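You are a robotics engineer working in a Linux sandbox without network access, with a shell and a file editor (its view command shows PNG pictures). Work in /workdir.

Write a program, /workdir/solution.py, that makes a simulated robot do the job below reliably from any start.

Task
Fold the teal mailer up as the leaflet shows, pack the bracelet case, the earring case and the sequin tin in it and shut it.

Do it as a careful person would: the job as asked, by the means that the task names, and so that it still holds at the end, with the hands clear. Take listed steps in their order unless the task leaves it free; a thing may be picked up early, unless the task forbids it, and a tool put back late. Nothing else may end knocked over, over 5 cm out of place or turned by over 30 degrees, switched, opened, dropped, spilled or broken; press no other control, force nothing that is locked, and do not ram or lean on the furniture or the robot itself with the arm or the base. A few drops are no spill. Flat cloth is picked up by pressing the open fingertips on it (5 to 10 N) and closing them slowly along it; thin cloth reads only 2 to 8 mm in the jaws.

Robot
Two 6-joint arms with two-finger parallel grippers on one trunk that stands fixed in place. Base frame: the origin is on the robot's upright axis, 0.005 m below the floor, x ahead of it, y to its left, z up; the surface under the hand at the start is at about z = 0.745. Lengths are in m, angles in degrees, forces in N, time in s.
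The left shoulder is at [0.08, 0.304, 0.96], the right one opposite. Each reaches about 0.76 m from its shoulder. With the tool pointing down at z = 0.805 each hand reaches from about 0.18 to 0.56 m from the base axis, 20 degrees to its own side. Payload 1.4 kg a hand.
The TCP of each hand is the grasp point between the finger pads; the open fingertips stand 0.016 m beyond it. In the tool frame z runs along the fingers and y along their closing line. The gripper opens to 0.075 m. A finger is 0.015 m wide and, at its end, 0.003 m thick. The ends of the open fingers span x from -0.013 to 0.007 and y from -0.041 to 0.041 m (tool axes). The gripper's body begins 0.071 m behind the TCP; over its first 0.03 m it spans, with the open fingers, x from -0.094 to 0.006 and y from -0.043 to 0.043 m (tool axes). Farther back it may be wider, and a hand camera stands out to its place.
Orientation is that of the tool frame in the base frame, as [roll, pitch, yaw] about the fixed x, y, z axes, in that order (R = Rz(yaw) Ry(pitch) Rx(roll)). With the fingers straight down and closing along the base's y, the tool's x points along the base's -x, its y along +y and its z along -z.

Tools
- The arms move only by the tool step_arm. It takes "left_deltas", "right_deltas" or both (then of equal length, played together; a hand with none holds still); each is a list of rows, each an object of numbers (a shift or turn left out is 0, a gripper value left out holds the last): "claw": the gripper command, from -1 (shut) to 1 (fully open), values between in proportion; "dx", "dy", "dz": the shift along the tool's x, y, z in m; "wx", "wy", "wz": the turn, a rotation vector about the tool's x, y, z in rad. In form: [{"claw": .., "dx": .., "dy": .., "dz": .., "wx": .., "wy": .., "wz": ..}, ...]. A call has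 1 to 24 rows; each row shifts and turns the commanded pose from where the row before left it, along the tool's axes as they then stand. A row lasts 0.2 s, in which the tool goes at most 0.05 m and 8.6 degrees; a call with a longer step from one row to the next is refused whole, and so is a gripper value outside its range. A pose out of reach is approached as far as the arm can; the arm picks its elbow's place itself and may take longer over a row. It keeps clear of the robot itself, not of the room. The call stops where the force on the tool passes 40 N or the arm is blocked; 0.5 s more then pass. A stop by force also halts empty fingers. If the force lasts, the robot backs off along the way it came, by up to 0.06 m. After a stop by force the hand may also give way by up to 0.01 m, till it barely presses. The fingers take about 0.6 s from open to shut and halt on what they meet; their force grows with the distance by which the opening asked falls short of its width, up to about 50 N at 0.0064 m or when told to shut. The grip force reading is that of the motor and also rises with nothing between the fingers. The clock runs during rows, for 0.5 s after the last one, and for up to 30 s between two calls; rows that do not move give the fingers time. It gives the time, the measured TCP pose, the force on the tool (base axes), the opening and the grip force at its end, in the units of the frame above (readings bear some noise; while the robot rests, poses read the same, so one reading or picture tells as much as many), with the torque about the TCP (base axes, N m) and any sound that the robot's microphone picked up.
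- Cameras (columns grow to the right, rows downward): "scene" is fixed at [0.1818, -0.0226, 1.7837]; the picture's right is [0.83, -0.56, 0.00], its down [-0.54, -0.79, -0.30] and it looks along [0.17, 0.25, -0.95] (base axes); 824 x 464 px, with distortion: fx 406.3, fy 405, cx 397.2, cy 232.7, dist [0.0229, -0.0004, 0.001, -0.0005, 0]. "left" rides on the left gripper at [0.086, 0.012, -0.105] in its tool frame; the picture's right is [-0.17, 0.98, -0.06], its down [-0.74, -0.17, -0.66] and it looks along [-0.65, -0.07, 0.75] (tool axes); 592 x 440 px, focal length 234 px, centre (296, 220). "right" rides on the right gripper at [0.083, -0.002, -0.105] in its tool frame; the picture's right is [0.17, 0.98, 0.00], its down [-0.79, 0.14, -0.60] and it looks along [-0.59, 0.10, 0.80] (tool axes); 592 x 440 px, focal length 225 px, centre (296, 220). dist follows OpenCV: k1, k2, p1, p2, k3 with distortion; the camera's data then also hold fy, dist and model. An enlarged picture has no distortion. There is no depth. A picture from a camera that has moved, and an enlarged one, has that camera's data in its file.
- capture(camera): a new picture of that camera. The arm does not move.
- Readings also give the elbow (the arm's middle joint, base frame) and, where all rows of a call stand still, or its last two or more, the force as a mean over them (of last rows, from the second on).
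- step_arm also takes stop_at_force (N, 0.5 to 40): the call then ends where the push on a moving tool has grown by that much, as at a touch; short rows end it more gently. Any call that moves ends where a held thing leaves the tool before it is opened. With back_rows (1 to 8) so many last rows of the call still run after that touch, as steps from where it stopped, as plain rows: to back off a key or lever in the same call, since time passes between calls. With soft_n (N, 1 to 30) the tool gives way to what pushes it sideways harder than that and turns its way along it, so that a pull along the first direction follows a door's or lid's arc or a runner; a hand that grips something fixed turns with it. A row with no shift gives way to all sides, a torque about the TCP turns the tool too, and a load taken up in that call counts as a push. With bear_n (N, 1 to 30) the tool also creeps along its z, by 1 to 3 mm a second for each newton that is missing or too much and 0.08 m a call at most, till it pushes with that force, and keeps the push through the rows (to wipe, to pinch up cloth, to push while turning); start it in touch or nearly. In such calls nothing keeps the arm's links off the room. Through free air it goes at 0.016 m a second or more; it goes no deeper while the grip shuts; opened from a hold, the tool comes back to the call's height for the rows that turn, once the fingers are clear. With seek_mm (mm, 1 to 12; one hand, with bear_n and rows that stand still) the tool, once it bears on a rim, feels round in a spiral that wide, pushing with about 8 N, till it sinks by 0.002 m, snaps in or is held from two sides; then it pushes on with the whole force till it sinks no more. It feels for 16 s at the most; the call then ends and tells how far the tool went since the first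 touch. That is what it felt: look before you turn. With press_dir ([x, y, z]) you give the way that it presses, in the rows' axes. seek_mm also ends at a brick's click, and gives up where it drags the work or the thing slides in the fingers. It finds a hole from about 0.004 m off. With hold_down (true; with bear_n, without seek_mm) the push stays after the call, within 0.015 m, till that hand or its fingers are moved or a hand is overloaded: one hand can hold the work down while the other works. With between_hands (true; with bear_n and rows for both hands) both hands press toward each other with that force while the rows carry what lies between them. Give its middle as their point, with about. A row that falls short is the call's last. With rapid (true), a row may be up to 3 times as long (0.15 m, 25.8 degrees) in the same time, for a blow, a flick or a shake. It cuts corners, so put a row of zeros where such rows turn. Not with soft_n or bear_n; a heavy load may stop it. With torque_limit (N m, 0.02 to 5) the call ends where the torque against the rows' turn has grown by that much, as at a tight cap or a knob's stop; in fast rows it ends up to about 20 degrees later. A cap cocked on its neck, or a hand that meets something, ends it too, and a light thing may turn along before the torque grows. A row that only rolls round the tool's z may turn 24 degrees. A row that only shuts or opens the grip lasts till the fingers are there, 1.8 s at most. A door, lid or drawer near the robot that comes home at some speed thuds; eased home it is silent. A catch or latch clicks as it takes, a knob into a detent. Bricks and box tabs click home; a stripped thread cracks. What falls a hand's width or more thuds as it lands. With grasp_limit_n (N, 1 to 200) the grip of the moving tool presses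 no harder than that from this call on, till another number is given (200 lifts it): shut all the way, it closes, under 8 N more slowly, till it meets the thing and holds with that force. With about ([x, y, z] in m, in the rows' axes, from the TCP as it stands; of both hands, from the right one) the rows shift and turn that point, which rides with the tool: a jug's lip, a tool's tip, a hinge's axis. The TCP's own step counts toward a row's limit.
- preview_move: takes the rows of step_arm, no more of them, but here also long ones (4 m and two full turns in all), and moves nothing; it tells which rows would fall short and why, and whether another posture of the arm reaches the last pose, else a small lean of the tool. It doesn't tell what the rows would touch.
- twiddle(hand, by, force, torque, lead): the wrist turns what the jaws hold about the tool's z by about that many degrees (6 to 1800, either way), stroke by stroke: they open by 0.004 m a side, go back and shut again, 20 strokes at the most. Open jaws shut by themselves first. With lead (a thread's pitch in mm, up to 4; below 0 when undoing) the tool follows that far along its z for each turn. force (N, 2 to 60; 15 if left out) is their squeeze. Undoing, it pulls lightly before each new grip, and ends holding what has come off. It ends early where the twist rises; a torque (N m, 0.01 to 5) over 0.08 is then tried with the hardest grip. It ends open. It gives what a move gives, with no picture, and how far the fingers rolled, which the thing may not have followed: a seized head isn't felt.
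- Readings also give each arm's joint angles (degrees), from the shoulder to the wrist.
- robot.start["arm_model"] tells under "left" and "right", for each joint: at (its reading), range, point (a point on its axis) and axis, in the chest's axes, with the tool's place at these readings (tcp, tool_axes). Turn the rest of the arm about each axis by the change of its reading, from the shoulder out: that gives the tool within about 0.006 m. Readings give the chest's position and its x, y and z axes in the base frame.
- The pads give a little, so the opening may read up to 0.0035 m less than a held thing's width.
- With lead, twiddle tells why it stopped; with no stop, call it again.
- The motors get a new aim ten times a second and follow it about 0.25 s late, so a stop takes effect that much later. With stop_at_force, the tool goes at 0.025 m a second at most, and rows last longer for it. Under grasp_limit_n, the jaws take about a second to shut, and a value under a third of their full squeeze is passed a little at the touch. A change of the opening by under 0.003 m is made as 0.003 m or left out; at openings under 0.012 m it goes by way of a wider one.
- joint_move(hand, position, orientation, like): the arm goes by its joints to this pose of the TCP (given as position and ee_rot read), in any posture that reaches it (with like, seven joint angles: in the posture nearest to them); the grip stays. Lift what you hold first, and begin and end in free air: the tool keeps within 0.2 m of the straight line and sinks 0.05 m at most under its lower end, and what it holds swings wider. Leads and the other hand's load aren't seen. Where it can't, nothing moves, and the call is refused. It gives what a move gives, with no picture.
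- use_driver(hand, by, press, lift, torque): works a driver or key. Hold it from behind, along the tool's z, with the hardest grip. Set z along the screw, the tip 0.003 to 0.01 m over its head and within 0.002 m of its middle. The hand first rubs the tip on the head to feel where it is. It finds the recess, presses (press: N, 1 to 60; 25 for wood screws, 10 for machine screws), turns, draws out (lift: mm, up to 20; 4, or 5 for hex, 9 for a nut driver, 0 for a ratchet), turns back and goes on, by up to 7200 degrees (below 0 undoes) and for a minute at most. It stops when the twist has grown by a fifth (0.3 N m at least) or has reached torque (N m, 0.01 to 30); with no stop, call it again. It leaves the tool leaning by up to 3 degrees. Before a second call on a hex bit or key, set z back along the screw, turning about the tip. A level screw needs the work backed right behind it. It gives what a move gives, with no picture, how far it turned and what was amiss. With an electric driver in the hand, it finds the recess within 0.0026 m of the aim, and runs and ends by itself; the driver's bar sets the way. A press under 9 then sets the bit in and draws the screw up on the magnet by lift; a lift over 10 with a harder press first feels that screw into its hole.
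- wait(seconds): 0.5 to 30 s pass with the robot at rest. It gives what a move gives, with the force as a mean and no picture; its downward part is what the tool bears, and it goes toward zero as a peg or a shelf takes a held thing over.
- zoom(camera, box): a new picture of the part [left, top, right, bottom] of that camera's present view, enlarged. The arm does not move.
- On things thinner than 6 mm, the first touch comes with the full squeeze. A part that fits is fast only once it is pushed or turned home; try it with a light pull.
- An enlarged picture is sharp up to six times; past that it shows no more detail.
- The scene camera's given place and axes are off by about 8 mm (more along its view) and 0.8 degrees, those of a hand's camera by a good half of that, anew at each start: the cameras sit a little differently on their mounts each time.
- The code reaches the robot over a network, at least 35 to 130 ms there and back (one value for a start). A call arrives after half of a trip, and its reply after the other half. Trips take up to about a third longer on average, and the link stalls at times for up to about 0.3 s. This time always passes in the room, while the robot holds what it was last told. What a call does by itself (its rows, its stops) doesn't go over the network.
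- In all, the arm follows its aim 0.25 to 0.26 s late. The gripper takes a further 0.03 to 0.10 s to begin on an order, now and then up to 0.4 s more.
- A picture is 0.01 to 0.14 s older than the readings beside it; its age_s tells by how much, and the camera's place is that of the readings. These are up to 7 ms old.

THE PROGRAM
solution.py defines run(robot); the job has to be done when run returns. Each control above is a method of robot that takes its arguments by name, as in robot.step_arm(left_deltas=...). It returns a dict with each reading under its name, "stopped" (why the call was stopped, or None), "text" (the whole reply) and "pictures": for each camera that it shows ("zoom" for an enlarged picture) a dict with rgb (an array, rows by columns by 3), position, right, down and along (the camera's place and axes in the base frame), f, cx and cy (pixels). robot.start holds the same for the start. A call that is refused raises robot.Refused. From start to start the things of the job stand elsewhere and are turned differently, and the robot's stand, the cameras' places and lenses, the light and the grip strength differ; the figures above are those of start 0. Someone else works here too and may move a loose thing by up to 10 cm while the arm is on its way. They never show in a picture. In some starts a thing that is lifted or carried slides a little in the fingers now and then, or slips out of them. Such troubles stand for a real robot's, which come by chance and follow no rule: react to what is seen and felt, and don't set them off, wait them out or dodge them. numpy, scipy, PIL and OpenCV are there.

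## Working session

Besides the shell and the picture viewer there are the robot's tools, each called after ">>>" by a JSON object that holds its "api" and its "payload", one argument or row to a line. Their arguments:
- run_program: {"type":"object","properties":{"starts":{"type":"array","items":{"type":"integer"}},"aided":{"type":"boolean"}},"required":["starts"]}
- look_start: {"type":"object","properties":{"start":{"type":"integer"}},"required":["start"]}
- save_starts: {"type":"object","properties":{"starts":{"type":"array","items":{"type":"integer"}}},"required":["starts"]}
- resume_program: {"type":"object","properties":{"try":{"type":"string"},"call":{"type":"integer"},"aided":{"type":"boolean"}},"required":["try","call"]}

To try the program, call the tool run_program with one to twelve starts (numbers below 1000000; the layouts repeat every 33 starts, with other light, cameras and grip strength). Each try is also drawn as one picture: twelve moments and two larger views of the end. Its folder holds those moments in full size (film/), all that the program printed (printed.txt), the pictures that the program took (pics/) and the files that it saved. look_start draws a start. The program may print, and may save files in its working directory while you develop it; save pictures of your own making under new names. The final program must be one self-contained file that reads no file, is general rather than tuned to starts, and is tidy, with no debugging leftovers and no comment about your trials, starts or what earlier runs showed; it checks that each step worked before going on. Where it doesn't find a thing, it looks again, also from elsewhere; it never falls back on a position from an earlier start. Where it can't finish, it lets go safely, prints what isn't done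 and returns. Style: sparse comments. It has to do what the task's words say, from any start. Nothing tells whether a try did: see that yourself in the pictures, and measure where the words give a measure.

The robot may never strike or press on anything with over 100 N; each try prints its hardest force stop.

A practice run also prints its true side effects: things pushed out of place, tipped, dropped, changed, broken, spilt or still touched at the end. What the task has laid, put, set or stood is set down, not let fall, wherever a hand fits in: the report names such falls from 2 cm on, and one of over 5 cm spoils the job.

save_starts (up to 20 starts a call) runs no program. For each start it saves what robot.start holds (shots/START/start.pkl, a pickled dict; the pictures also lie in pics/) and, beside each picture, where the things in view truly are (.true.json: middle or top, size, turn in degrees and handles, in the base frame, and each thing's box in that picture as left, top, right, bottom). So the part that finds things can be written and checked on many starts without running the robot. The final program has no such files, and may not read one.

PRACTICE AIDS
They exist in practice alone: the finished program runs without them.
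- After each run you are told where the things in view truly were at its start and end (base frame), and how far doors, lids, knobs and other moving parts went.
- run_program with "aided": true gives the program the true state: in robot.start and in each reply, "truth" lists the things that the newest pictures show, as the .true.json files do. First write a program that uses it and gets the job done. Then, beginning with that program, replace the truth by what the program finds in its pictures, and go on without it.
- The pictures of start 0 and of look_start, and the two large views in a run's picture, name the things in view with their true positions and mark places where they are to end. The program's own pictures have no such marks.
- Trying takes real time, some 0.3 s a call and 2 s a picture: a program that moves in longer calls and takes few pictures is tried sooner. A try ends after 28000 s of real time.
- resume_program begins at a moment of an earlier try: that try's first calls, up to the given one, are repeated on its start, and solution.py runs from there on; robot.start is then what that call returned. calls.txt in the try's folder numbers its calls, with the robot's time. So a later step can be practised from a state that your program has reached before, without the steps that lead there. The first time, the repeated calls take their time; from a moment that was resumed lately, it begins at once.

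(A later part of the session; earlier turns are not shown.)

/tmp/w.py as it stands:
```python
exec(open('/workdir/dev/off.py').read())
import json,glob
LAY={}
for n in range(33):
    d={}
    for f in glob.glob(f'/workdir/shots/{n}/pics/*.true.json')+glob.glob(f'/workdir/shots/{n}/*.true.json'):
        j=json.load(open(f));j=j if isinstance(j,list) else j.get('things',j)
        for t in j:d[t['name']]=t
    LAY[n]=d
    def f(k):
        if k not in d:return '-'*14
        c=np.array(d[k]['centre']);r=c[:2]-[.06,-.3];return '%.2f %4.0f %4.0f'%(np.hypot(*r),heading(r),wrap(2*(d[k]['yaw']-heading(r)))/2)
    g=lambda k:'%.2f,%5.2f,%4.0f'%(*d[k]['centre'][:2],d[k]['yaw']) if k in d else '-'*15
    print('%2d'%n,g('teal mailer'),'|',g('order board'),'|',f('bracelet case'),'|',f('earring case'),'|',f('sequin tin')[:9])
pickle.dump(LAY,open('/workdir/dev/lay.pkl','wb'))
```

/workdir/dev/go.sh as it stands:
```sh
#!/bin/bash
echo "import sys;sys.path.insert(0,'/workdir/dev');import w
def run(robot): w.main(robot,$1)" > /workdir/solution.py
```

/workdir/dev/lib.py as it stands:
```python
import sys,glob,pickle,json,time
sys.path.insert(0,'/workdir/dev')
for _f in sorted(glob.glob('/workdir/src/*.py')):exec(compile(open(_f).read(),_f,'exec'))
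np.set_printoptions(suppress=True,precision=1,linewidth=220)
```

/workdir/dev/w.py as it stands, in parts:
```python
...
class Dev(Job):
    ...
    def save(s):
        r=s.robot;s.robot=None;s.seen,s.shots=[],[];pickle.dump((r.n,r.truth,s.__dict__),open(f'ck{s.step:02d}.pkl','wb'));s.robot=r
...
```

View /workdir/runs/131_start220/film.png

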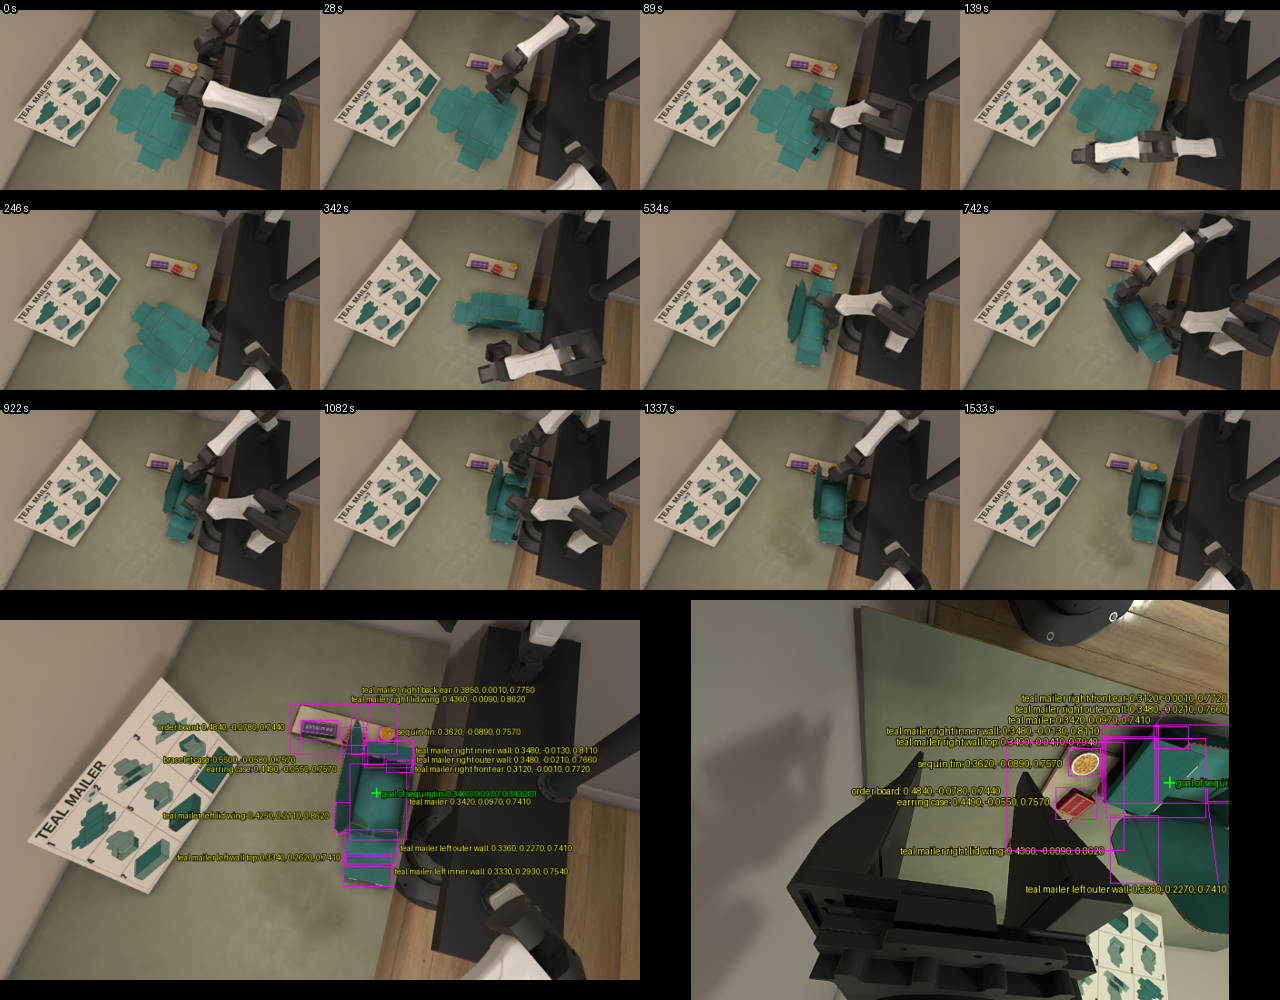

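```bash
cd /workdir; ls runs/131_start220 runs/131_start220/film; sed -n 374,534p src/e_job.py
```

```text
runs/131_start220:
calls.txt
film
film.png
pics
printed.txt
solution.py

runs/131_start220/film:
00_0s.png
01_28s.png
02_89s.png
03_139s.png
04_246s.png
05_342s.png
06_534s.png
07_742s.png
08_922s.png
09_1082s.png
10_1337s.png
11_1533s.png
        self.play(self.path(arm).line(pose(90, 85, 55)), grasp_limit_n=200)

    def on_inner(self, outer, inner, slope, reach, outside=0):
        """The pose in which the jaws hold the inner wall by its faces."""
        return frame(turn(Y, 90 - slope) @ self.stance,
                     self.spot("inner", 168 + reach, -14, outside, outer=outer, top=0, inner=inner))

    def astride(self, outer, bend, lean):
        """The pose and opening with one finger on the outer wall and one on the inner wall."""
        top = np.interp(bend, [80, 150, 165, 180], [45, 85, 85, 62])
        point = self.spot("inner", 212, -18, 1.5, outer=90, top=top, inner=bend - top)
        gap = (100.5 - point[0]) / cos(lean)
        pose = straddle(point, turn(Y, lean) @ self.stance, gap, X)
        return about(98.2 * X, turn(Y, 90 - outer)) @ pose, gap

    def fold_side(self, side):
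        """Raise a side wall and roll its inner wall over the ears till the tabs click into the floor."""
        arm = self.arms[side]
        holder = self.other(arm)

        def plan(way, tilt):
            self.stance = attitude(270, 0, -tilt)
            grip = self.on_inner(0, 20, 50, 46)
            return {arm: [self.on_ear(80), backed(grip, 60), grip, self.on_inner(97, 7, 104, 46), self.on_top(10, 106),
                          self.astride(45, 95, 7)[0], self.astride(90, 150, -6)[0]],
                    holder: self.front_keys(*way)}

        way, tilt = self.station(plan, [(abs(tilt - 20) / 12, side, way, tilt)
                                        for way, tilt in product(FRONT_HOLDS, (10, 20, 32))])
        self.stance = attitude(270, 0, -tilt)
        flat = self.angle("outer") < 25
        first = backed(self.on_ear(self.angle("back")) if flat else self.astride(45, 95, 7)[0], 60)
        self.approach((arm, first, 24), (holder, self.over_front(*way), 32))
        self.take_front(holder, *way)
        self.play(self.path(holder).stay(3, force=-16 * Z))
        if flat:
            self.square_back(arm)
            self.raise_side(arm)
            self.crease_top(arm)
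        elif self.bend < 50:
            self.travel(arm, placed(self.axes, self.on_top(self.angle("outer"), self.bend - 5, 100)), 28)
            self.crease_top(arm)
        self.clicked, upright = False, self.angle("outer") > 80
        try:
            self.lock_side(arm, holder)
        finally:
            if self.clicked or upright:
                self.latched.add(side)
        self.look(arm, unsure=["outer"])
        if self.locked(side):
            self.fix(**LOCKED)

    @property
    def bend(self):
        return self.angle("top") + self.angle("inner")

    def on_ear(self, wall):
        return frame(self.stance, self.spot("back_ear", 138, 98, back=wall))

    def square_back(self, arm):
        """Pull the back wall upright by its ear, which has to fit under the side wall's top."""
        self.steer(self.path(arm).line(self.on_ear(self.angle("back")), 10))
        self.clamp(self.path(arm), 20)
        self.play(self.path(arm).line(self.on_ear(91), rows=6, force=(0, -1, -3)).stay(3))
        self.play(self.path(arm).unload().jaws(20).back(50), grasp_limit_n=200)
        self.expect(5, back=86)

    def on_top(self, outer, top, reach=0):
        return frame(turn(Y, 90 - outer - top) @ self.stance, self.spot("top", 159 + reach, -14, outer=outer, top=top))

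    def raise_side(self, arm):
        begin = self.angle("outer")
        reach, least = np.interp(self.bend, [12, 28], [54, 42]), np.clip(begin + self.bend, 50, 104)
        slack = (62 - reach) * sin(max(50 - self.bend, 0))
        around = self.on_inner(begin, self.bend, least, reach, slack / 2 - 2)
        held = self.on_inner(begin + 8, least - begin - 8, least, reach)
        self.travel(arm, placed(self.axes, backed(around, 50)), 24)
        self.steer(self.path(arm).line(backed(around, 28), 12), within=1.5, tries=3)
        self.steer(self.path(arm).line(around, 7))
        self.clamp(self.path(arm).stay(gap=slack + 2).line(held, rows=5, gap=0), 20)
        for outer in np.linspace(begin + 18, 97, 8):
            slope = max(np.interp(outer, [8, 40, 97], [50, 75, 104]), least)
            self.follow(arm, [self.on_inner(outer, slope - outer, slope, reach)])
        path = self.path(arm)
        for outer in (85, 70, 55, 45):
            path.line(self.on_inner(outer, 15, outer + 15, reach), relax=True)
        self.play(path.stay(2, gap=28), grasp_limit_n=200)
        self.expect(10, outer=43, inner=15)
        self.look(arm)

    def crease_top(self, arm):
        """Clamp the inner wall together with the narrow top, so that only the top's outer crease can bend."""
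        begin = self.angle("outer"), self.bend - 5
        self.steer(self.path(arm).line(self.on_top(*begin, 13), 8), within=2)
        self.steer(self.path(arm).line(self.on_top(*begin), 4), within=1, tries=3)
        self.clamp(self.path(arm), 200)
        self.follow(arm, [self.on_top(*angles) for angles in np.linspace(begin, (10, 106), 7)[1:]])
        path = self.path(arm)
        for angles in np.linspace((10, 106), (50, 55), 5)[1:]:
            path.line(self.on_top(*angles), rows=2, relax=True)
        self.play(path.stay(2, gap=24).line(self.on_top(50, 55, 90)).shift(40))
        self.expect(10, outer=45, top=55, inner=10)

    def on_side(self, lean, height):
        return frame(turn(Y, -lean) @ self.stance, (95.5, -18, height))

    def lock_side(self, arm, holder):
        pose, gap = self.astride(self.angle("outer") - 6, 95, 7)
        self.travel(arm, placed(self.axes, backed(pose, 75)), gap + 6)
        self.look(arm)
        begin = self.angle("outer")
        pose, gap = self.astride(begin - 6, 95, 7)
        self.steer(self.path(arm).line(backed(pose, 55)).line(backed(pose, 25), 12))
        self.play(self.path(arm).line(pose, 7))
        for outer in np.linspace(begin + 8, 90, 4):
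            pose, gap = self.astride(outer, 90, np.interp(outer, [begin, 90], [9, 18]))
            self.follow(arm, [pose], gap=gap)
        path = self.path(arm)
        for bend in (105, 120, 135, 150, 160, 170, 180):
            pose, gap = self.astride(90, bend, np.interp(bend, [90, 150, 180], [18, -6, 0]))
            path.line(pose, rows=2, gap=gap - 2, force=-3 * sin(bend) * Z)
        self.play(path.stay(3, gap=0), grasp_limit_n=35)
        path = self.path(holder).unload().stay(3, gap=max(holder.gap, 35))
        self.play(path.shift(z=105 - path.pose[2, 3]))
        self.expect(12, outer=90, top=76, inner=103)
        self.park(holder)
        if not self.clicked:
            self.play(self.path(arm).stay(2, gap=15, relax=True).line(self.on_side(0, 48), rows=4).stay(2))
            self.play(self.path(arm).jaws(0))
        for lean in (6, 12, 18, 24):
            if not self.clicked:
                self.play(self.path(arm).line(self.on_side(lean, 47), rows=4, force=-12 * Z).stay(2))
        # Jaws that squeeze without leaning would lever the tabs out again, so they open first.
        self.play(self.path(arm).stay(2, force=-5 * Z).stay(gap=13).stay(gap=18).stay(gap=26).stay(3, gap=48))
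        path = self.path(arm).unload(2)
        self.play(path.shift(z=95 - path.pose[2, 3], step=14), grasp_limit_n=200)
        self.doubt[:3] = 12, 12, 5
        self.expect(1, **LOCKED)

    def seat_side(self, side):
        """Press on a locked wall's top, so that its tabs go all the way home."""
        def pose(camera, tilt, height):
            return frame(turn(X, tilt) @ attitude(camera), (90.5 + 2 * cos(camera), -8, height))

        def plan(arm, *stance):
            return {arm: [pose(*stance, 64), pose(*stance, 120)]}

        arm, *stance = self.station(plan, [(0, side, *way) for way in product(self.arms.values(), (0, 180), (10, 20))])
        self.approach((arm, pose(*stance, 110), NARROW))
        self.steer(self.path(arm).line(pose(*stance, 78), 10))
        self.press_on(arm, pose(*stance, 64), 19)
        missed = apart(arm.tip(), arm.tip(arm.goal))[0] > 12
        self.lift_off(arm, 45)
        self.fix(**LOCKED | dict(top=87, inner=92.5))
        self.look(arm)
        if not missed:
            self.seated.add(side)

    def locked(self, side):
        return side in self.latched and self.angles[side + " outer"] > 80
```

```bash
cd /workdir && ls runs/131_start220/pics | grep png | tr '\n' ' ' | cut -c1-4000; sed -n 340,440p runs/131_start220/calls.txt | awk '{printf "%s:%s:%s ", $1,$2,substr($4,1,4)}'
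```

```text
000_left.png 000_right.png 000_scene.png 003_scene.png 004_left.png 008_left.png 010_left.png 013_left.png 015_left.png 018_left.png 019_scene.png 023_right.png 025_right.png 028_right.png 030_right.png 032_right.png 034_scene.png 036_scene.png 037_zoom.png 039_left.png 042_left.png 043_zoom.png 056_left.png 057_zoom.png 061_left.png 062_zoom.png 075_left.png 076_zoom.png 078_left.png 079_zoom.png 089_left.png 090_zoom.png 093_left.png 094_zoom.png 103_left.png 104_zoom.png 107_left.png 108_zoom.png 118_left.png 119_zoom.png 121_left.png 122_zoom.png 134_left.png 135_zoom.png 139_right.png 140_zoom.png 149_right.png 150_zoom.png 155_left.png 156_right.png 157_zoom.png 181_left.png 182_zoom.png 205_right.png 209_zoom.png 212_right.png 213_zoom.png 221_right.png 222_zoom.png 227_right.png 228_left.png 229_zoom.png 258_right.png 259_left.png 262_zoom.png 265_left.png 266_zoom.png 274_left.png 275_zoom.png 280_right.png 281_left.png 282_zoom.png 301_right.png 302_left.png 305_zoom.png 307_left.png 308_zoom.png 317_left.png 318_zoom.png 322_right.png 323_left.png 324_zoom.png 338_right.png 339_left.png 342_zoom.png 346_left.png 347_right.png 348_zoom.png 366_left.png 367_right.png 371_zoom.png 374_left.png 375_right.png 376_zoom.png 390_left.png 391_right.png 394_zoom.png 396_left.png 397_zoom.png 405_left.png 406_zoom.png 412_right.png 413_left.png 414_zoom.png 441_right.png 442_zoom.png 456_right.png 457_zoom.png 477_right.png 479_zoom.png 482_left.png 483_zoom.png 490_left.png 491_zoom.png 493_left.png 494_zoom.png 503_left.png 504_zoom.png 508_right.png 509_left.png 510_zoom.png 517_right.png 518_zoom.png 537_right.png 540_zoom.png 542_left.png 543_zoom.png 552_left.png 553_zoom.png 558_right.png 559_left.png 560_zoom.png 567_right.png 568_zoom.png 587_right.png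 589_zoom.png 592_right.png 593_left.png 594_zoom.png 601_right.png 602_zoom.png 621_right.png 623_zoom.png 626_left.png 627_zoom.png 636_left.png 637_zoom.png 642_right.png 643_left.png 644_zoom.png 651_right.png 652_zoom.png 671_right.png 673_zoom.png 675_left.png 676_zoom.png 682_left.png 683_zoom.png 685_left.png 686_zoom.png 694_left.png 695_zoom.png 697_left.png 698_zoom.png 705_left.png 706_zoom.png 710_right.png 711_left.png 712_zoom.png 719_right.png 720_zoom.png 739_right.png 741_zoom.png 744_left.png 745_zoom.png 753_left.png 754_zoom.png 760_right.png 761_left.png 762_zoom.png 769_right.png 770_zoom.png 788_right.png 790_zoom.png 793_right.png 794_left.png 795_zoom.png 803_right.png 804_zoom.png 822_right.png 824_zoom.png 
```

```bash
cd /workdir && cat > dev/mm.py <<'E'
"""mm.py run cols width names... -> dev/a.png"""
import sys;from PIL import Image,ImageDraw
d=f'/workdir/runs/{sys.argv[1]}/pics/';c=int(sys.argv[2]);w=int(sys.argv[3]);N=sys.argv[4:];h=w*3//4
M=Image.new('RGB',(c*w,-(-len(N)//c)*h))
for i,n in enumerate(N):
    im=Image.open(d+n+'.png').convert('RGB');im.thumbnail((w,h));im=im.point(lambda v:255*(v/255)**.75);ImageDraw.Draw(im).text((3,3),n,fill='yellow');M.paste(im,(i%c*w,i//c*h))
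M.save('/workdir/dev/a.png')
E
python3 dev/mm.py 131_start220 3 520 414_zoom 442_zoom 457_zoom 456_right 477_right 479_zoom 517_right 537_right 540_zoom
```

```text
(no output)
```

View /workdir/dev/a.png

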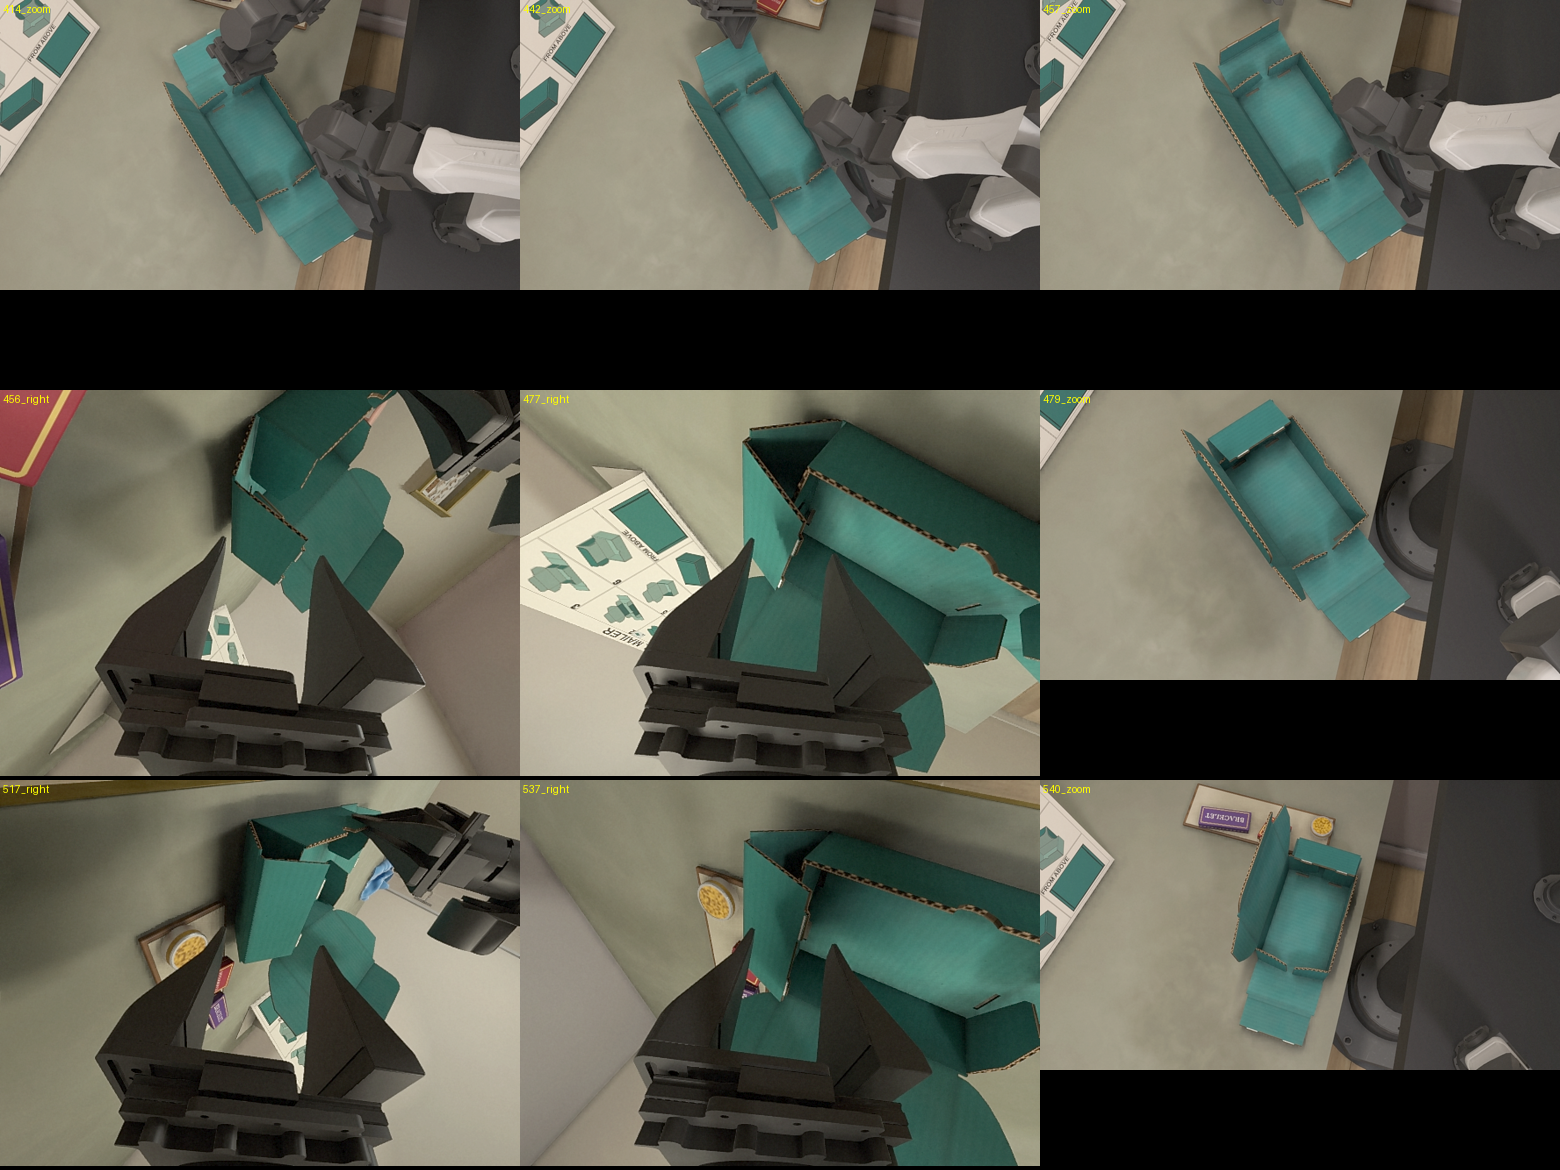

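```bash
cd /workdir && sed -n 14,30p dev/w.py | cut -c1-330; sed -n 100,125p dev/w.py | cut -c1-250; bash dev/go.sh "until=14,STOP=False,TRACE=('lock_side','crease_top','square_back')"
```

```text
        print(json.dumps([s.robot.n,a.name,[f for f in fn if f not in('play','steer','follow')][-1]]+[np.round(x,2).tolist() for x in(a.goal,a.q,a.slack,a.load,path.rows[-1][0]-path.rows[max(-2,-len(path.rows))][0],s.reply[a.name+'_force'])]),file=JL,flush=True)
        if set(fn)&set(s.TRACE) and 'travel' not in fn:
            a=path.arm
            T={}
            for c in s.CAM.split():
                if c=='zoom':Job.scene_view(s,carry(s.box,skin(s.angles)))
                else:s.robot.capture(camera={'own':a.name,'other':s.other(a).name}.get(c,c))
                T|={t['name']:t for t in s.robot.last['truth']}
            B=s.true_box(T['teal mailer']) if 'teal mailer' in T else s.box
            log(f'    ~{s.robot.n}',[f for f in fn if f not in('play','steer','follow')][-1],a.name[0],carry(invert(B@s.mirror),a.tip()[:3,3]).round().astype(int),'lag',((a.tip()-a.tip(a.goal))[:3,3]@s.axes[:3,:3]).round().astype(int),'g%.0f'%s.opening(a),'F',(np.array(s.reply[a.name+'_force'])@s.axes[:3,:3]).round().astype(int)
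    def fresh(s):
        return {t['name']:t for r in s.seen for t in r.get('truth') or []}
    def hand_view(s,*a,**k):
        v=super().hand_view(*a,**k);s.keep(v,a[0].name);return v
    def scene_view(s,*a,**k):
        v=super().scene_view(*a,**k);s.keep(v,'scene');return v
    def keep(s,v,name):
def main(robot,ck=None,until=99,cls=Dev,only=None,**flags):
    for k,v in flags.items():setattr(cls,k,v)
    if ck:
        job=cls.__new__(cls);n,T,job.__dict__=pickle.load(open('/workdir/runs/'+ck,'rb'));job.robot=Spy(robot,n);job.robot.truth=T
        for a in job.arms.values():a.__class__=Arm
        for k,v in dict(packer=None,right_limit=-348,failed=[],chosen=None,seated=set(),closed=False,towable=job.step>2).items():job.__dict__.setdefault(k,v)
        [a.__dict__.setdefault('berth',0) for a in job.arms.values()]
        if int(ck[:3])<111 and job.step>=14:job.step+=2
        if 'locked' in job.__dict__:job.latched=job.__dict__.pop('locked')
    else:job=cls(Spy(robot));job.step=0;job.shift=np.eye(4);job.seen,job.shots=[],[]
    t0=time.time()
    if flags.get('NUDGE') and int(robot.start['right_position'][0]*1e4)%3==0:globals()['TUCK_LINE']=-30;log('NUDGE')
    for i,(name,*rest) in list(enumerate(job.steps()))[job.step:until]:
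        if only and i not in only:continue
        job.step=i;job.save();log(f'[{i}] {name} #{job.robot.n} t={job.robot.t:.0f} real={time.time()-t0:.0f}')
        try:ok=job.attempt(name,*rest)
        except Exception as e:
            log('FAIL',repr(e),'<'.join(f'{f.name}:{f.lineno}' for f in traceback.extract_tb(e.__traceback__)[::-1][:6]));ok=False
        if not ok:log('STOPPED at',i,name);break
    else:job.step=i+1;job.save();log(f'DONE #{job.robot.n} t={job.robot.t:.0f} real={time.time()-t0:.0f}')
    return job

def replay(robot,run,a,b,cams='scene',split=99):
    """replay the motion calls a+1..b of a run, with pictures after each"""
    r=Spy(robot,a);f=open(f'/workdir/runs/{run}/calls.pkl','rb');box=None
    while True:
```

>>> {"api": "run_program", "payload": {
  "starts": [220],
  "aided": true
}}

```text
start 220: the program ran to its end; ended at 974 s after 573 calls; force stops 0; side effects: none; picture: runs/132_start220/film.png
truly, at the start (base frame, m): teal mailer middle [0.428, 0.252, 0.741], turned -101.0 degrees; bracelet case middle [0.55, -0.058, 0.757], turned 6.0 degrees; teal mailer inside top [0.432, 0.252, 0.743], turned -101.0 degrees; earring case middle [0.449, -0.055, 0.757], turned 164.0 degrees; sequin tin middle [0.362, -0.089, 0.757], turned 165.0 degrees; teal mailer front wall middle [0.337, 0.269, 0.741], turned to 0.0 degrees (shut 90.0, open 0.0); teal mailer right front ear middle [0.316, 0.149, 0.741], turned to -0.0 degrees (shut 90.0, open 0.0); teal mailer right outer wall middle [0.404, 0.124, 0.741], turned to 0.0 degrees (shut 90.0, open 0.0); teal mailer right inner wall middle [0.392, 0.056, 0.741], turned to 0.0 degrees (shut 90.0, open 0.0); teal mailer right wall top middle [0.398, 0.09, 0.741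], turned to 0.0 degrees (shut 90.0, open 0.0); teal mailer left front ear middle [0.36, 0.389, 0.741], turned to -0.0 degrees (shut 90.0, open 0.0); teal mailer back wall middle [0.52, 0.235, 0.741], turned to -0.0 degrees (shut 90.0, open 0.0); teal mailer left outer wall middle [0.452, 0.38, 0.741], turned to 0.0 degrees (shut 90.0, open 0.0); teal mailer right back ear middle [0.496, 0.115, 0.741], turned to 0.0 degrees (shut 90.0, open 0.0); order board middle [0.484, -0.078, 0.744], turned -92.0 degrees; teal mailer left wall top middle [0.458, 0.414, 0.741], turned to 0.0 degrees (shut 90.0, open 0.0)
truly, at the end (base frame, m): teal mailer middle [0.407, 0.181, 0.741], turned -88.0 degrees; bracelet case middle [0.55, -0.058, 0.757], turned 6.0 degrees; teal mailer inside top [0.411, 0.181, 0.743], turned -88.0 degrees; earring case middle [0.449, -0.055, 0.757], turned 164.0 degrees; sequin tin middle [0.362, -0.089, 0.757], turned 165.0 degrees; teal mailer left lid wing middle [0.478, 0.294, 0.864], turned to 0.1 degrees (shut 90.0, open 0.0); teal mailer left wall top middle [0.404, 0.276, 0.805], turned to 83.1 degrees (shut 90.0, open 0.0); teal mailer left front ear middle [0.369, 0.275, 0.772], turned to 89.5 degrees (shut 90.0, open 0.0); teal mailer left outer wall middle [0.404, 0.28, 0.773], turned to 89.6 degrees (shut 90.0, open 0.0); teal mailer left inner wall middle [0.404, 0.273, 0.774], turned to 96.2 degrees (shut 90.0, open 0.0); order board middle [0.484, -0.078, 0.744], turned -92.0 degrees; teal mailer left back ear middle [0.438, 0.277, 0.772], turned to 89.5 degrees (shut 90.0, open 0.0); teal mailer tuck flap middle [0.489, 0.184, 0.95], turned to 18.1 degrees (shut 90.0, open 0.0); teal mailer right lid wing middle [0.484, 0.073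, 0.864], turned to 0.1 degrees (shut 90.0, open 0.0); teal mailer right wall top middle [0.409, 0.086, 0.805], turned to 80.8 degrees (shut 90.0, open 0.0); teal mailer front wall middle [0.345, 0.179, 0.773], turned to 89.2 degrees (shut 90.0, open 0.0)
truly, parts that move: teal mailer front wall turns from 90 (shut) to 0 (open) degrees: 0 at the start, 0 to 151.4 on the way, 89.2 at the end; teal mailer right front ear turns from 90 (shut) to 0 (open) degrees: -0 at the start, -37.8 to 154.4 on the way, 89.5 at the end; teal mailer right outer wall turns from 90 (shut) to 0 (open) degrees: 0 at the start, 0 to 90.4 on the way, 89.6 at the end; teal mailer right inner wall turns from 90 (shut) to 0 (open) degrees: 0 at the start, -2 to 114.9 on the way, 98.5 at the end; teal mailer right wall top turns from 90 (shut) to 0 (open) degrees: 0 at the start, -1 to 102 on the way, 80.8 at the end; teal mailer left front ear turns from 90 (shut) to 0 (open) degrees: -0 at the start, -37.8 to 154.8 on the way, 89.5 at the end; teal mailer back wall turns from 90 (shut) to 0 (open) degrees: -0 at the start, -0.3 to 156.6 on the way, 88.9 at the end; teal mailer left outer wall turns from 90 (shut) to 0 (open) degrees: 0 at the start, -0.1 to 90.4 on the way, 89.6 at the end
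```

```bash
cd /workdir && cp final.py solution.py && sed -n '/^\[12\]/,$p' runs/132_start220/log.txt | cut -c1-210
```

```text
[12] lock the right wall #360 t=698 real=1053
  station 36>13 L368,247,-51
  #363 381,213,741 y-78 B=78 F=85 L=-9 Lbe=81 Lfe=83 Li=23 Lt=1 Rbe=82 Rfe=83 |430,0.98 e2,-1,-0 Lt-5 Li+5
  #372 362,249,741 y-52 B=78 F=89 L=-9 Lbe=81 Lfe=83 Li=23 Lt=1 Rbe=82 Rfe=83 |418,0.95 e2,-2,0 Lt-6 Li+4 Rbe+4
  station 6 r 32
  #378 362,249,741 y-52 F=89 Lbe=81 Lfe=83 Lt=1 Rbe=82 Rfe=83 Ri=23 |617,0.94 e0,-1,0 Lt-5
    ~385 square_back r [98 29 46] lag [-1  0  2] g24 F [  3 -11   0] 361,248,741 y-52 B=78 F=90 Lbe=81 Lfe=83 Rbe=82 Rfe=83 Ri=23
    ~387 clamp r [97 28 41] lag [ 0  0 -4] g2 F [-2  4  0] 362,247,741 y-52 B=78 F=90 Lbe=81 Lfe=83 Rbe=89 Rfe=83 Ri=23
    ~389 square_back r [93 25 39] lag [-4  6  3] g2 F [0 1 4] 362,247,741 y-52 B=80 F=90 Lbe=81 Lfe=83 Rbe=90 Rfe=83 Ri=23
    ~391 square_back r [92 -2 78] lag [-1  0 -2] g20 F [-2  9 -1] 362,247,741 y-52 F=90 Lbe=81 Lfe=83 Lt=1 Rbe=82 Rfe=83 Ri=23
  #408 363,247,741 y-52 F=89 Lbe=81 Lfe=83 Lt=1 Rbe=82 Rfe=86 Ri=17 Ro=42 Rt=-1 |488,0.97 e1,-1,0 Lt-5
    ~410 crease_top r [152 -15  52] lag [1 0 0] g28 F [0 2 2] 363,247,741 y-52 F=89 Lbe=81 Lfe=83 Lt=1 Rbe=82 Rfe=86 Ri=17 Ro=42 Rt=-1
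    ~412 crease_top r [143 -15  42] lag [ 0 -1  0] g28 F [ 0 -1  1] 363,247,741 y-52 F=89 Lbe=81 Lfe=83 Lt=1 Rbe=82 Rfe=86 Ri=17 Ro=42 Rt=-1
    ~414 clamp r [138 -17  45] lag [-5  0  3] g2 F [-1 -5  2] 363,247,741 y-51 F=89 Lbe=81 Lfe=83 Lt=1 Rbe=82 Rfe=86 Ri=1 Ro=47 Rt=5
    ~416 crease_top r [135 -15  50] lag [-14   2  13] g2 F [1 4 0] 363,248,741 y-51 F=89 Lbe=81 Lfe=83 Lt=1 Rbe=82 Rfe=87 Ri=1 Ro=54 Rt=5
    ~418 crease_top r [134 -15  52] lag [-18   2  20] g3 F [ 0 -5  7] 363,248,741 y-51 F=89 Lbe=81 Lfe=83 Lt=1 Rbe=82 Rfe=87 Ro=58 Rt=12
    ~420 crease_top r [145 -17  43] lag [-11   5  17] g4 F [  0 -12  10] 364,250,741 y-50 F=89 Lbe=81 Lfe=83 Lt=1 Rbe=82 Rfe=85 Ri=-2 Ro=45 Rt=43
    ~422 crease_top r [164 -15   7] lag [  7   5 -14] g2 F [-2 -6  2] 366,249,741 y-51 B=80 F=89 Lbe=81 Lfe=83 Lt=1 Rbe=82 Rfe=83 Ri=5 Rt=93
    ~424 crease_top r [163 -16  15] lag [4 4 0] g2 F [  1 -11   4] 366,249,741 y-51 B=80 F=89 Lbe=81 Lfe=83 Lt=1 Rbe=82 Rfe=83 Ri=5 Ro=7 Rt=95
    ~426 crease_top r [162 -18  16] lag [1 3 7] g2 F [-1 -6  4] 367,249,741 y-51 B=80 F=89 Lbe=81 Lfe=83 Lt=1 Rbe=82 Rfe=83 Ri=6 Ro=8 Rt=102
    ~428 crease_top r [155 -22 130] lag [ 0 -1 -3] g24 F [-3 10  1] 367,249,741 y-51 F=89 Lbe=81 Lfe=83 Lt=1 Rbe=82 Rfe=83 Ri=14 Ro=26 Rt=53
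  #431 367,249,741 y-51 B=80 F=89 Lbe=81 Lfe=83 Li=23 Lt=1 Rfe=83 Ri=14 Ro=26 Rt=53 |505,0.97 e0,1,-0 Lt-5 Li+6
    ~433 lock_side r [167 -31  49] lag [-2  0  1] g58 F [-1 -6  3] 367,249,741 y-51 B=80 F=89 Lbe=81 Lfe=83 Lt=1 Rbe=82 Rfe=83 Ri=14 Ro=26 Rt=53
    ~435 lock_side r [151 -16  46] lag [3 2 3] g58 F [ 1 -5  2] 367,249,741 y-51 B=80 F=89 Lbe=81 Lfe=83 Lt=1 Rbe=82 Rfe=83 Ri=17 Ro=30 Rt=61
    ~437 lock_side r [140 -17  53] lag [ 2  0 -3] g52 F [ 1  5 -2] 367,249,741 y-51 F=89 Lbe=81 Lfe=83 Lt=1 Rbe=82 Rfe=84 Ri=21 Ro=37 Rt=68
    ~439 lock_side r [120 -16  65] lag [2 1 1] g52 F [ 0 -1 -1] 367,249,741 y-51 F=89 Lbe=81 Lfe=83 Lt=1 Rbe=82 Rfe=86 Ri=21 Ro=54 Rt=69
    ~441 lock_side r [100 -14  69] lag [5 4 3] g52 F [ 2 -5 -2] 367,249,741 y-51 F=89 Lbe=81 Lfe=83 Lt=1 Rbe=84 Rfe=87 Ri=22 Ro=66 Rt=73
    ~443 lock_side r [ 77 -15  65] lag [2 2 5] g55 F [ 3 -7  1] 367,249,741 y-51 F=89 Lbe=81 Lfe=83 Lt=1 Rbe=88 Rfe=89 Ri=22 Ro=85 Rt=71
    ~445 lock_side r [ 93 -13  39] lag [-3  5 17] g9 F [ 1 -2  5] 367,250,741 y-51 B=82 F=88 Lbe=81 Lfe=83 Lt=1 Rbe=90 Rfe=90 Ri=114 Ro=90 Rt=65
    ~447 lock_side l [-56 -62 104] lag [ 0  1 -1] g35 F [-1 -1 -2] 367,250,741 y-51 B=83 F=89 Lbe=81 Lfe=83 Rbe=90 Rfe=90 Ri=115 Ro=90 Rt=65
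    ~450 lock_side r [ 93 -11  44] lag [-1 -2 -4] g15 F [ 0  1 -2] 363,243,745 y-52 t2 B=83 F=89 L=-9 Lbe=81 Lfe=83 Rbe=89 Rfe=90 Ri=101 Ro=89 Rt=70
    ~452 lock_side r [ 95 -11  45] lag [ 0 -3 -3] g9 F [ 1 -1 -3] 362,243,746 y-52 t2 B=83 F=89 L=-9 Lbe=81 Lfe=83 Rbe=90 Rfe=90 Ri=109 Ro=90 Rt=70
    ~454 lock_side r [ 94 -16  35] lag [ -2  -4 -12] g9 F [ 4 -5 10] 363,246,741 y-51 B=83 F=89 L=-9 Lbe=81 Lfe=83 Rbe=90 Rfe=90 Ri=108 Ro=90 Rt=72
    ~456 lock_side r [ 94 -15  35] lag [ -7  -2 -12] g11 F [ 3 -2 10] 360,250,741 y-51 B=83 F=89 L=-9 Lbe=81 Lfe=83 Rbe=90 Rfe=90 Ri=104 Ro=90 Rt=76
  #457 !! heard: click, click
    ~458 lock_side r [ 95 -16  35] lag [-13  -1 -12] g12 F [ 5 -3 10] 356,256,741 y-50 B=84 F=89 L=-9 Lbe=81 Lfe=83 Rbe=90 Rfe=90 Ri=100 Ro=90 Rt=80
    ~460 lock_side r [101 -20  23] lag [ -6 -13 -24] g48 F [ 2 -3  1] 352,251,741 y-51 B=88 F=88 L=-10 Lbe=81 Lfe=83 Rbe=90 Rfe=90 Ri=98 Ro=90 Rt=81
    ~462 lock_side r [ 99 -20  92] lag [-2  0 -3] g48 F [ 3 -5 -2] 352,251,741 y-51 B=88 F=88 L=-10 Lfe=83 Rbe=90 Rfe=90 Ri=98 Ro=90 Rt=81 T=18
  #465 352,251,741 y-51 B=88 F=88 L=-10 Lbe=81 Lfe=83 Li=23 Lt=1 Rbe=90 Rfe=90 Ri=98 Ro=90 Rt=81 T=18 |525,0.93 e0,-0,-0 Lt-7 Li+4
[13] lock the left wall #465 t=840 real=1396
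  station 11476>6 L404,178,-87
  #468 352,251,741 y-51 B=88 F=88 L=-10 Lbe=81 Lfe=83 Rfe=90 Ri=98 Ro=90 Rt=81 |398,0.95 e2,-1,-0
  #476 400,180,741 y-87 B=88 F=90 L=-10 Lbe=81 Lfe=83 Rfe=90 Ri=98 Ro=90 Rt=81 |305,0.87 e1,0,-0
  station 1 l 32
  #481 400,180,741 y-87 F=90 Lbe=81 Lfe=83 Lt=1 Rbe=90 Rfe=90 Ri=98 Ro=90 Rt=81 |739,0.80 e0,1,-0 Lt-5
    ~488 square_back l [100  14  35] lag [-1 -2 -2] g24 F [-1 -3  2] 404,180,741 y-87 F=90 Lbe=81 Lfe=83 Li=23 Lt=1 Rfe=90 Ri=98 Ro=90 Rt=81
    ~490 square_back l [102  16  36] lag [ 1  0 -1] g24 F [ 0 -3  0] 404,180,741 y-87 F=90 Lbe=81 Lfe=83 Li=23 Lt=1 Rfe=90 Ri=98 Ro=90 Rt=81
    ~492 clamp l [97 18 39] lag [-5  1  2] g2 F [0 1 0] 404,180,741 y-87 F=90 Lbe=88 Lfe=83 Lt=1 Rbe=90 Rfe=90 Ri=98 Ro=90 Rt=81
    ~494 square_back l [97 17 37] lag [-4  1  1] g2 F [-1 -1  4] 404,180,741 y-87 F=90 Lbe=88 Lfe=83 Lt=1 Rbe=90 Rfe=90 Ri=98 Ro=90 Rt=81
    ~496 square_back l [ 99 -11  77] lag [ 1 -1 -2] g20 F [ 1  3 -1] 404,180,741 y-87 F=90 Lbe=82 Lfe=83 Lt=1 Rbe=90 Rfe=90 Ri=98 Ro=90 Rt=81
  #512 404,181,742 y-87 t1 F=90 Lbe=85 Lfe=87 Li=19 Lo=42 Rbe=90 Rfe=90 Ri=98 Ro=90 Rt=81 |492,0.93 e-1,-1,-0
    ~514 crease_top l [150 -18  49] lag [-1 -4 -3] g28 F [1 0 2] 404,181,742 y-87 t1 F=90 Lbe=85 Lfe=86 Li=19 Lo=42 Rbe=90 Rfe=90 Ri=98 Ro=90 Rt=81
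    ~516 crease_top l [152 -13  52] lag [0 1 1] g28 F [-2 -2  0] 404,181,742 y-87 t1 F=90 Lbe=85 Lfe=86 Li=19 Lo=42 Rbe=90 Rfe=90 Ri=98 Ro=90 Rt=81
    ~518 crease_top l [144 -15  40] lag [-1  0 -1] g28 F [0 0 2] 404,181,742 y-87 t1 F=90 Lbe=84 Lfe=86 Li=21 Lo=41 Rbe=90 Rfe=90 Ri=98 Ro=90 Rt=81
    ~520 crease_top l [144 -15  39] lag [ 0  0 -2] g28 F [ 0 -1  0] 404,181,742 y-87 t1 F=90 Lbe=84 Lfe=86 Li=21 Lo=41 Rbe=90 Rfe=90 Ri=98 Ro=90 Rt=81
    ~522 crease_top l [146 -11  43] lag [1 3 3] g28 F [-1 -1 -3] 404,181,742 y-87 t1 F=90 Lbe=84 Lfe=86 Li=21 Lo=41 Rbe=90 Rfe=90 Ri=98 Ro=90 Rt=81
    ~524 clamp l [143 -12  44] lag [-2  2  4] g2 F [3 2 5] 404,181,742 y-87 F=90 Lbe=85 Lfe=86 Lo=44 Lt=12 Rbe=90 Rfe=90 Ri=98 Ro=90 Rt=81
    ~526 crease_top l [140 -12  48] lag [-9  2 12] g2 F [2 2 6] 404,181,742 y-87 F=90 Lbe=86 Lfe=87 Lo=49 Lt=14 Rbe=90 Rfe=90 Ri=98 Ro=90 Rt=81
    ~528 crease_top l [151 -12  35] lag [-1  3  4] g3 F [2 1 7] 404,181,741 y-87 F=90 Lbe=83 Lfe=84 Li=-4 Lo=32 Lt=48 Rbe=90 Rfe=90 Ri=98 Ro=90 Rt=81
    ~530 crease_top l [157 -11  27] lag [1 3 1] g3 F [-1  0  4] 404,181,741 y-87 F=90 Lbe=82 Lfe=83 Li=-3 Lo=22 Lt=69 Rbe=90 Rfe=90 Ri=98 Ro=90 Rt=81
    ~532 crease_top l [159 -12  16] lag [ 1  2 -4] g2 F [-1  0  5] 404,181,741 y-87 F=90 Lbe=82 Lfe=83 Lo=11 Lt=86 Rbe=90 Rfe=90 Ri=98 Ro=90 Rt=81
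    ~534 crease_top l [160 -13  15] lag [0 2 1] g2 F [-2  0  6] 404,181,741 y-87 F=90 Lbe=82 Lfe=83 Li=1 Lo=10 Lt=95 Rbe=90 Rfe=90 Ri=98 Ro=90 Rt=81
    ~536 crease_top l [160 -14  11] lag [-2  2  2] g2 F [ 3 -4 11] 404,181,741 y-88 F=89 Lbe=82 Lfe=83 Li=6 Lo=5 Lt=105 Rbe=90 Rfe=90 Ri=98 Ro=90 Rt=81
    ~538 crease_top l [155 -15 133] lag [-2 -1  0] g24 F [-1  3  0] 404,181,741 y-87 F=90 Lfe=84 Li=10 Lo=31 Lt=54 Rbe=90 Rfe=90 Ri=98 Ro=90 Rt=81
  #541 404,181,741 y-87 B=88 F=90 Lfe=84 Li=10 Lo=31 Lt=54 Rbe=90 Rfe=90 Ri=98 Ro=90 Rt=81 |548,0.96 e1,1,-0
    ~543 lock_side l [163 -34  52] lag [ 0 -4 -3] g58 F [ 4  0 -3] 405,181,741 y-87 F=90 Lbe=82 Lfe=84 Li=11 Lo=32 Lt=55 Rbe=90 Rfe=90 Ri=98 Ro=90 Rt=81
    ~545 lock_side l [163 -29  56] lag [-1  1  1] g58 F [ 1 -1 -2] 405,181,741 y-87 F=90 Lbe=82 Lfe=84 Li=11 Lo=32 Lt=54 Rbe=90 Rfe=90 Ri=98 Ro=90 Rt=81
    ~547 lock_side l [142 -18  48] lag [-1 -1  0] g58 F [ 4  0 -2] 405,181,741 y-87 F=90 Lbe=82 Lfe=84 Li=18 Lo=33 Lt=73 Rbe=90 Rfe=90 Ri=98 Ro=90 Rt=81
    ~549 lock_side l [133 -17  58] lag [ 1  0 -1] g52 F [ 4  1 -3] 405,181,741 y-87 F=90 Lbe=84 Lfe=86 Li=19 Lo=42 Lt=72 Rbe=90 Rfe=90 Ri=98 Ro=90 Rt=81
    ~551 lock_side l [113 -16  66] lag [0 1 1] g52 F [ 3  3 -2] 405,181,741 y-87 F=90 Lbe=86 Lfe=87 Li=19 Lo=57 Lt=73 Rbe=90 Rfe=90 Ri=98 Ro=90 Rt=81
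    ~553 lock_side l [ 95 -16  66] lag [2 1 1] g52 F [ 2  3 -1] 405,181,741 y-87 F=90 Lbe=88 Lfe=88 Li=19 Lo=72 Lt=74 Rbe=90 Rfe=90 Ri=98 Ro=90 Rt=81
    ~555 lock_side l [ 75 -16  61] lag [1 1 1] g55 F [2 3 1] 405,181,741 y-87 F=90 Lbe=89 Lfe=89 Li=19 Lo=87 Lt=76 Rbe=90 Rfe=90 Ri=98 Ro=90 Rt=81
    ~557 lock_side l [ 91 -18  31] lag [-5  2  9] g15 F [ 2 -2 12] 406,180,741 y-88 F=90 Lbe=90 Lfe=90 Li=93 Lo=90 Lt=76 Rbe=90 Rfe=90 Ri=98 Ro=90 Rt=81
    ~559 lock_side r [-49 -64 104] lag [ 0  1 -1] g35 F [-2 -1 -1] 408,177,742 y-89 F=90 Lbe=90 Lfe=90 Li=109 Lo=90 Lt=69 Rfe=90 Ri=98 Ro=90 Rt=81
    ~562 lock_side l [ 96 -22  48] lag [0 0 0] g15 F [ 0  1 -2] 408,179,741 y-88 B=88 F=89 L=-10 Lbe=90 Lfe=90 Li=102 Lo=90 Lt=77 Rfe=90 Ri=98
    ~564 lock_side l [ 94 -23  48] lag [0 0 0] g9 F [ 0  1 -1] 407,181,741 y-89 B=88 F=89 L=-10 Lbe=90 Lfe=90 Li=103 Lo=90 Lt=77 Rfe=90 Ri=98
  #565 !! heard: click, click
    ~566 lock_side l [ 94 -24  46] lag [-1 -3 -1] g10 F [ 4 -6 19] 407,181,741 y-88 B=88 F=89 L=-10 Lbe=90 Lfe=90 Li=98 Lo=90 Lt=83 Rfe=90 Ri=98
    ~568 lock_side l [ 94 -32  34] lag [ -1 -11 -13] g48 F [1 1 1] 407,181,741 y-88 B=89 F=89 L=-10 Lbe=90 Lfe=90 Li=96 Lo=90 Lt=83 Rfe=90 Ri=98
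    ~570 lock_side l [ 89 -33  93] lag [-5 -1 -2] g48 F [ 1  0 -3] 407,181,741 y-88 B=89 F=89 L=-10 Lbe=90 Lfe=90 Li=96 Lo=90 Lt=83 Rt=81 T=18
  #573 407,181,741 y-88 B=89 F=89 L=-10 Lbe=90 Lfe=90 Li=96 Lo=90 Lt=83 Rt=81 T=18 |632,0.86 e-0,-2,-0
DONE #573 t=974 real=1744
```

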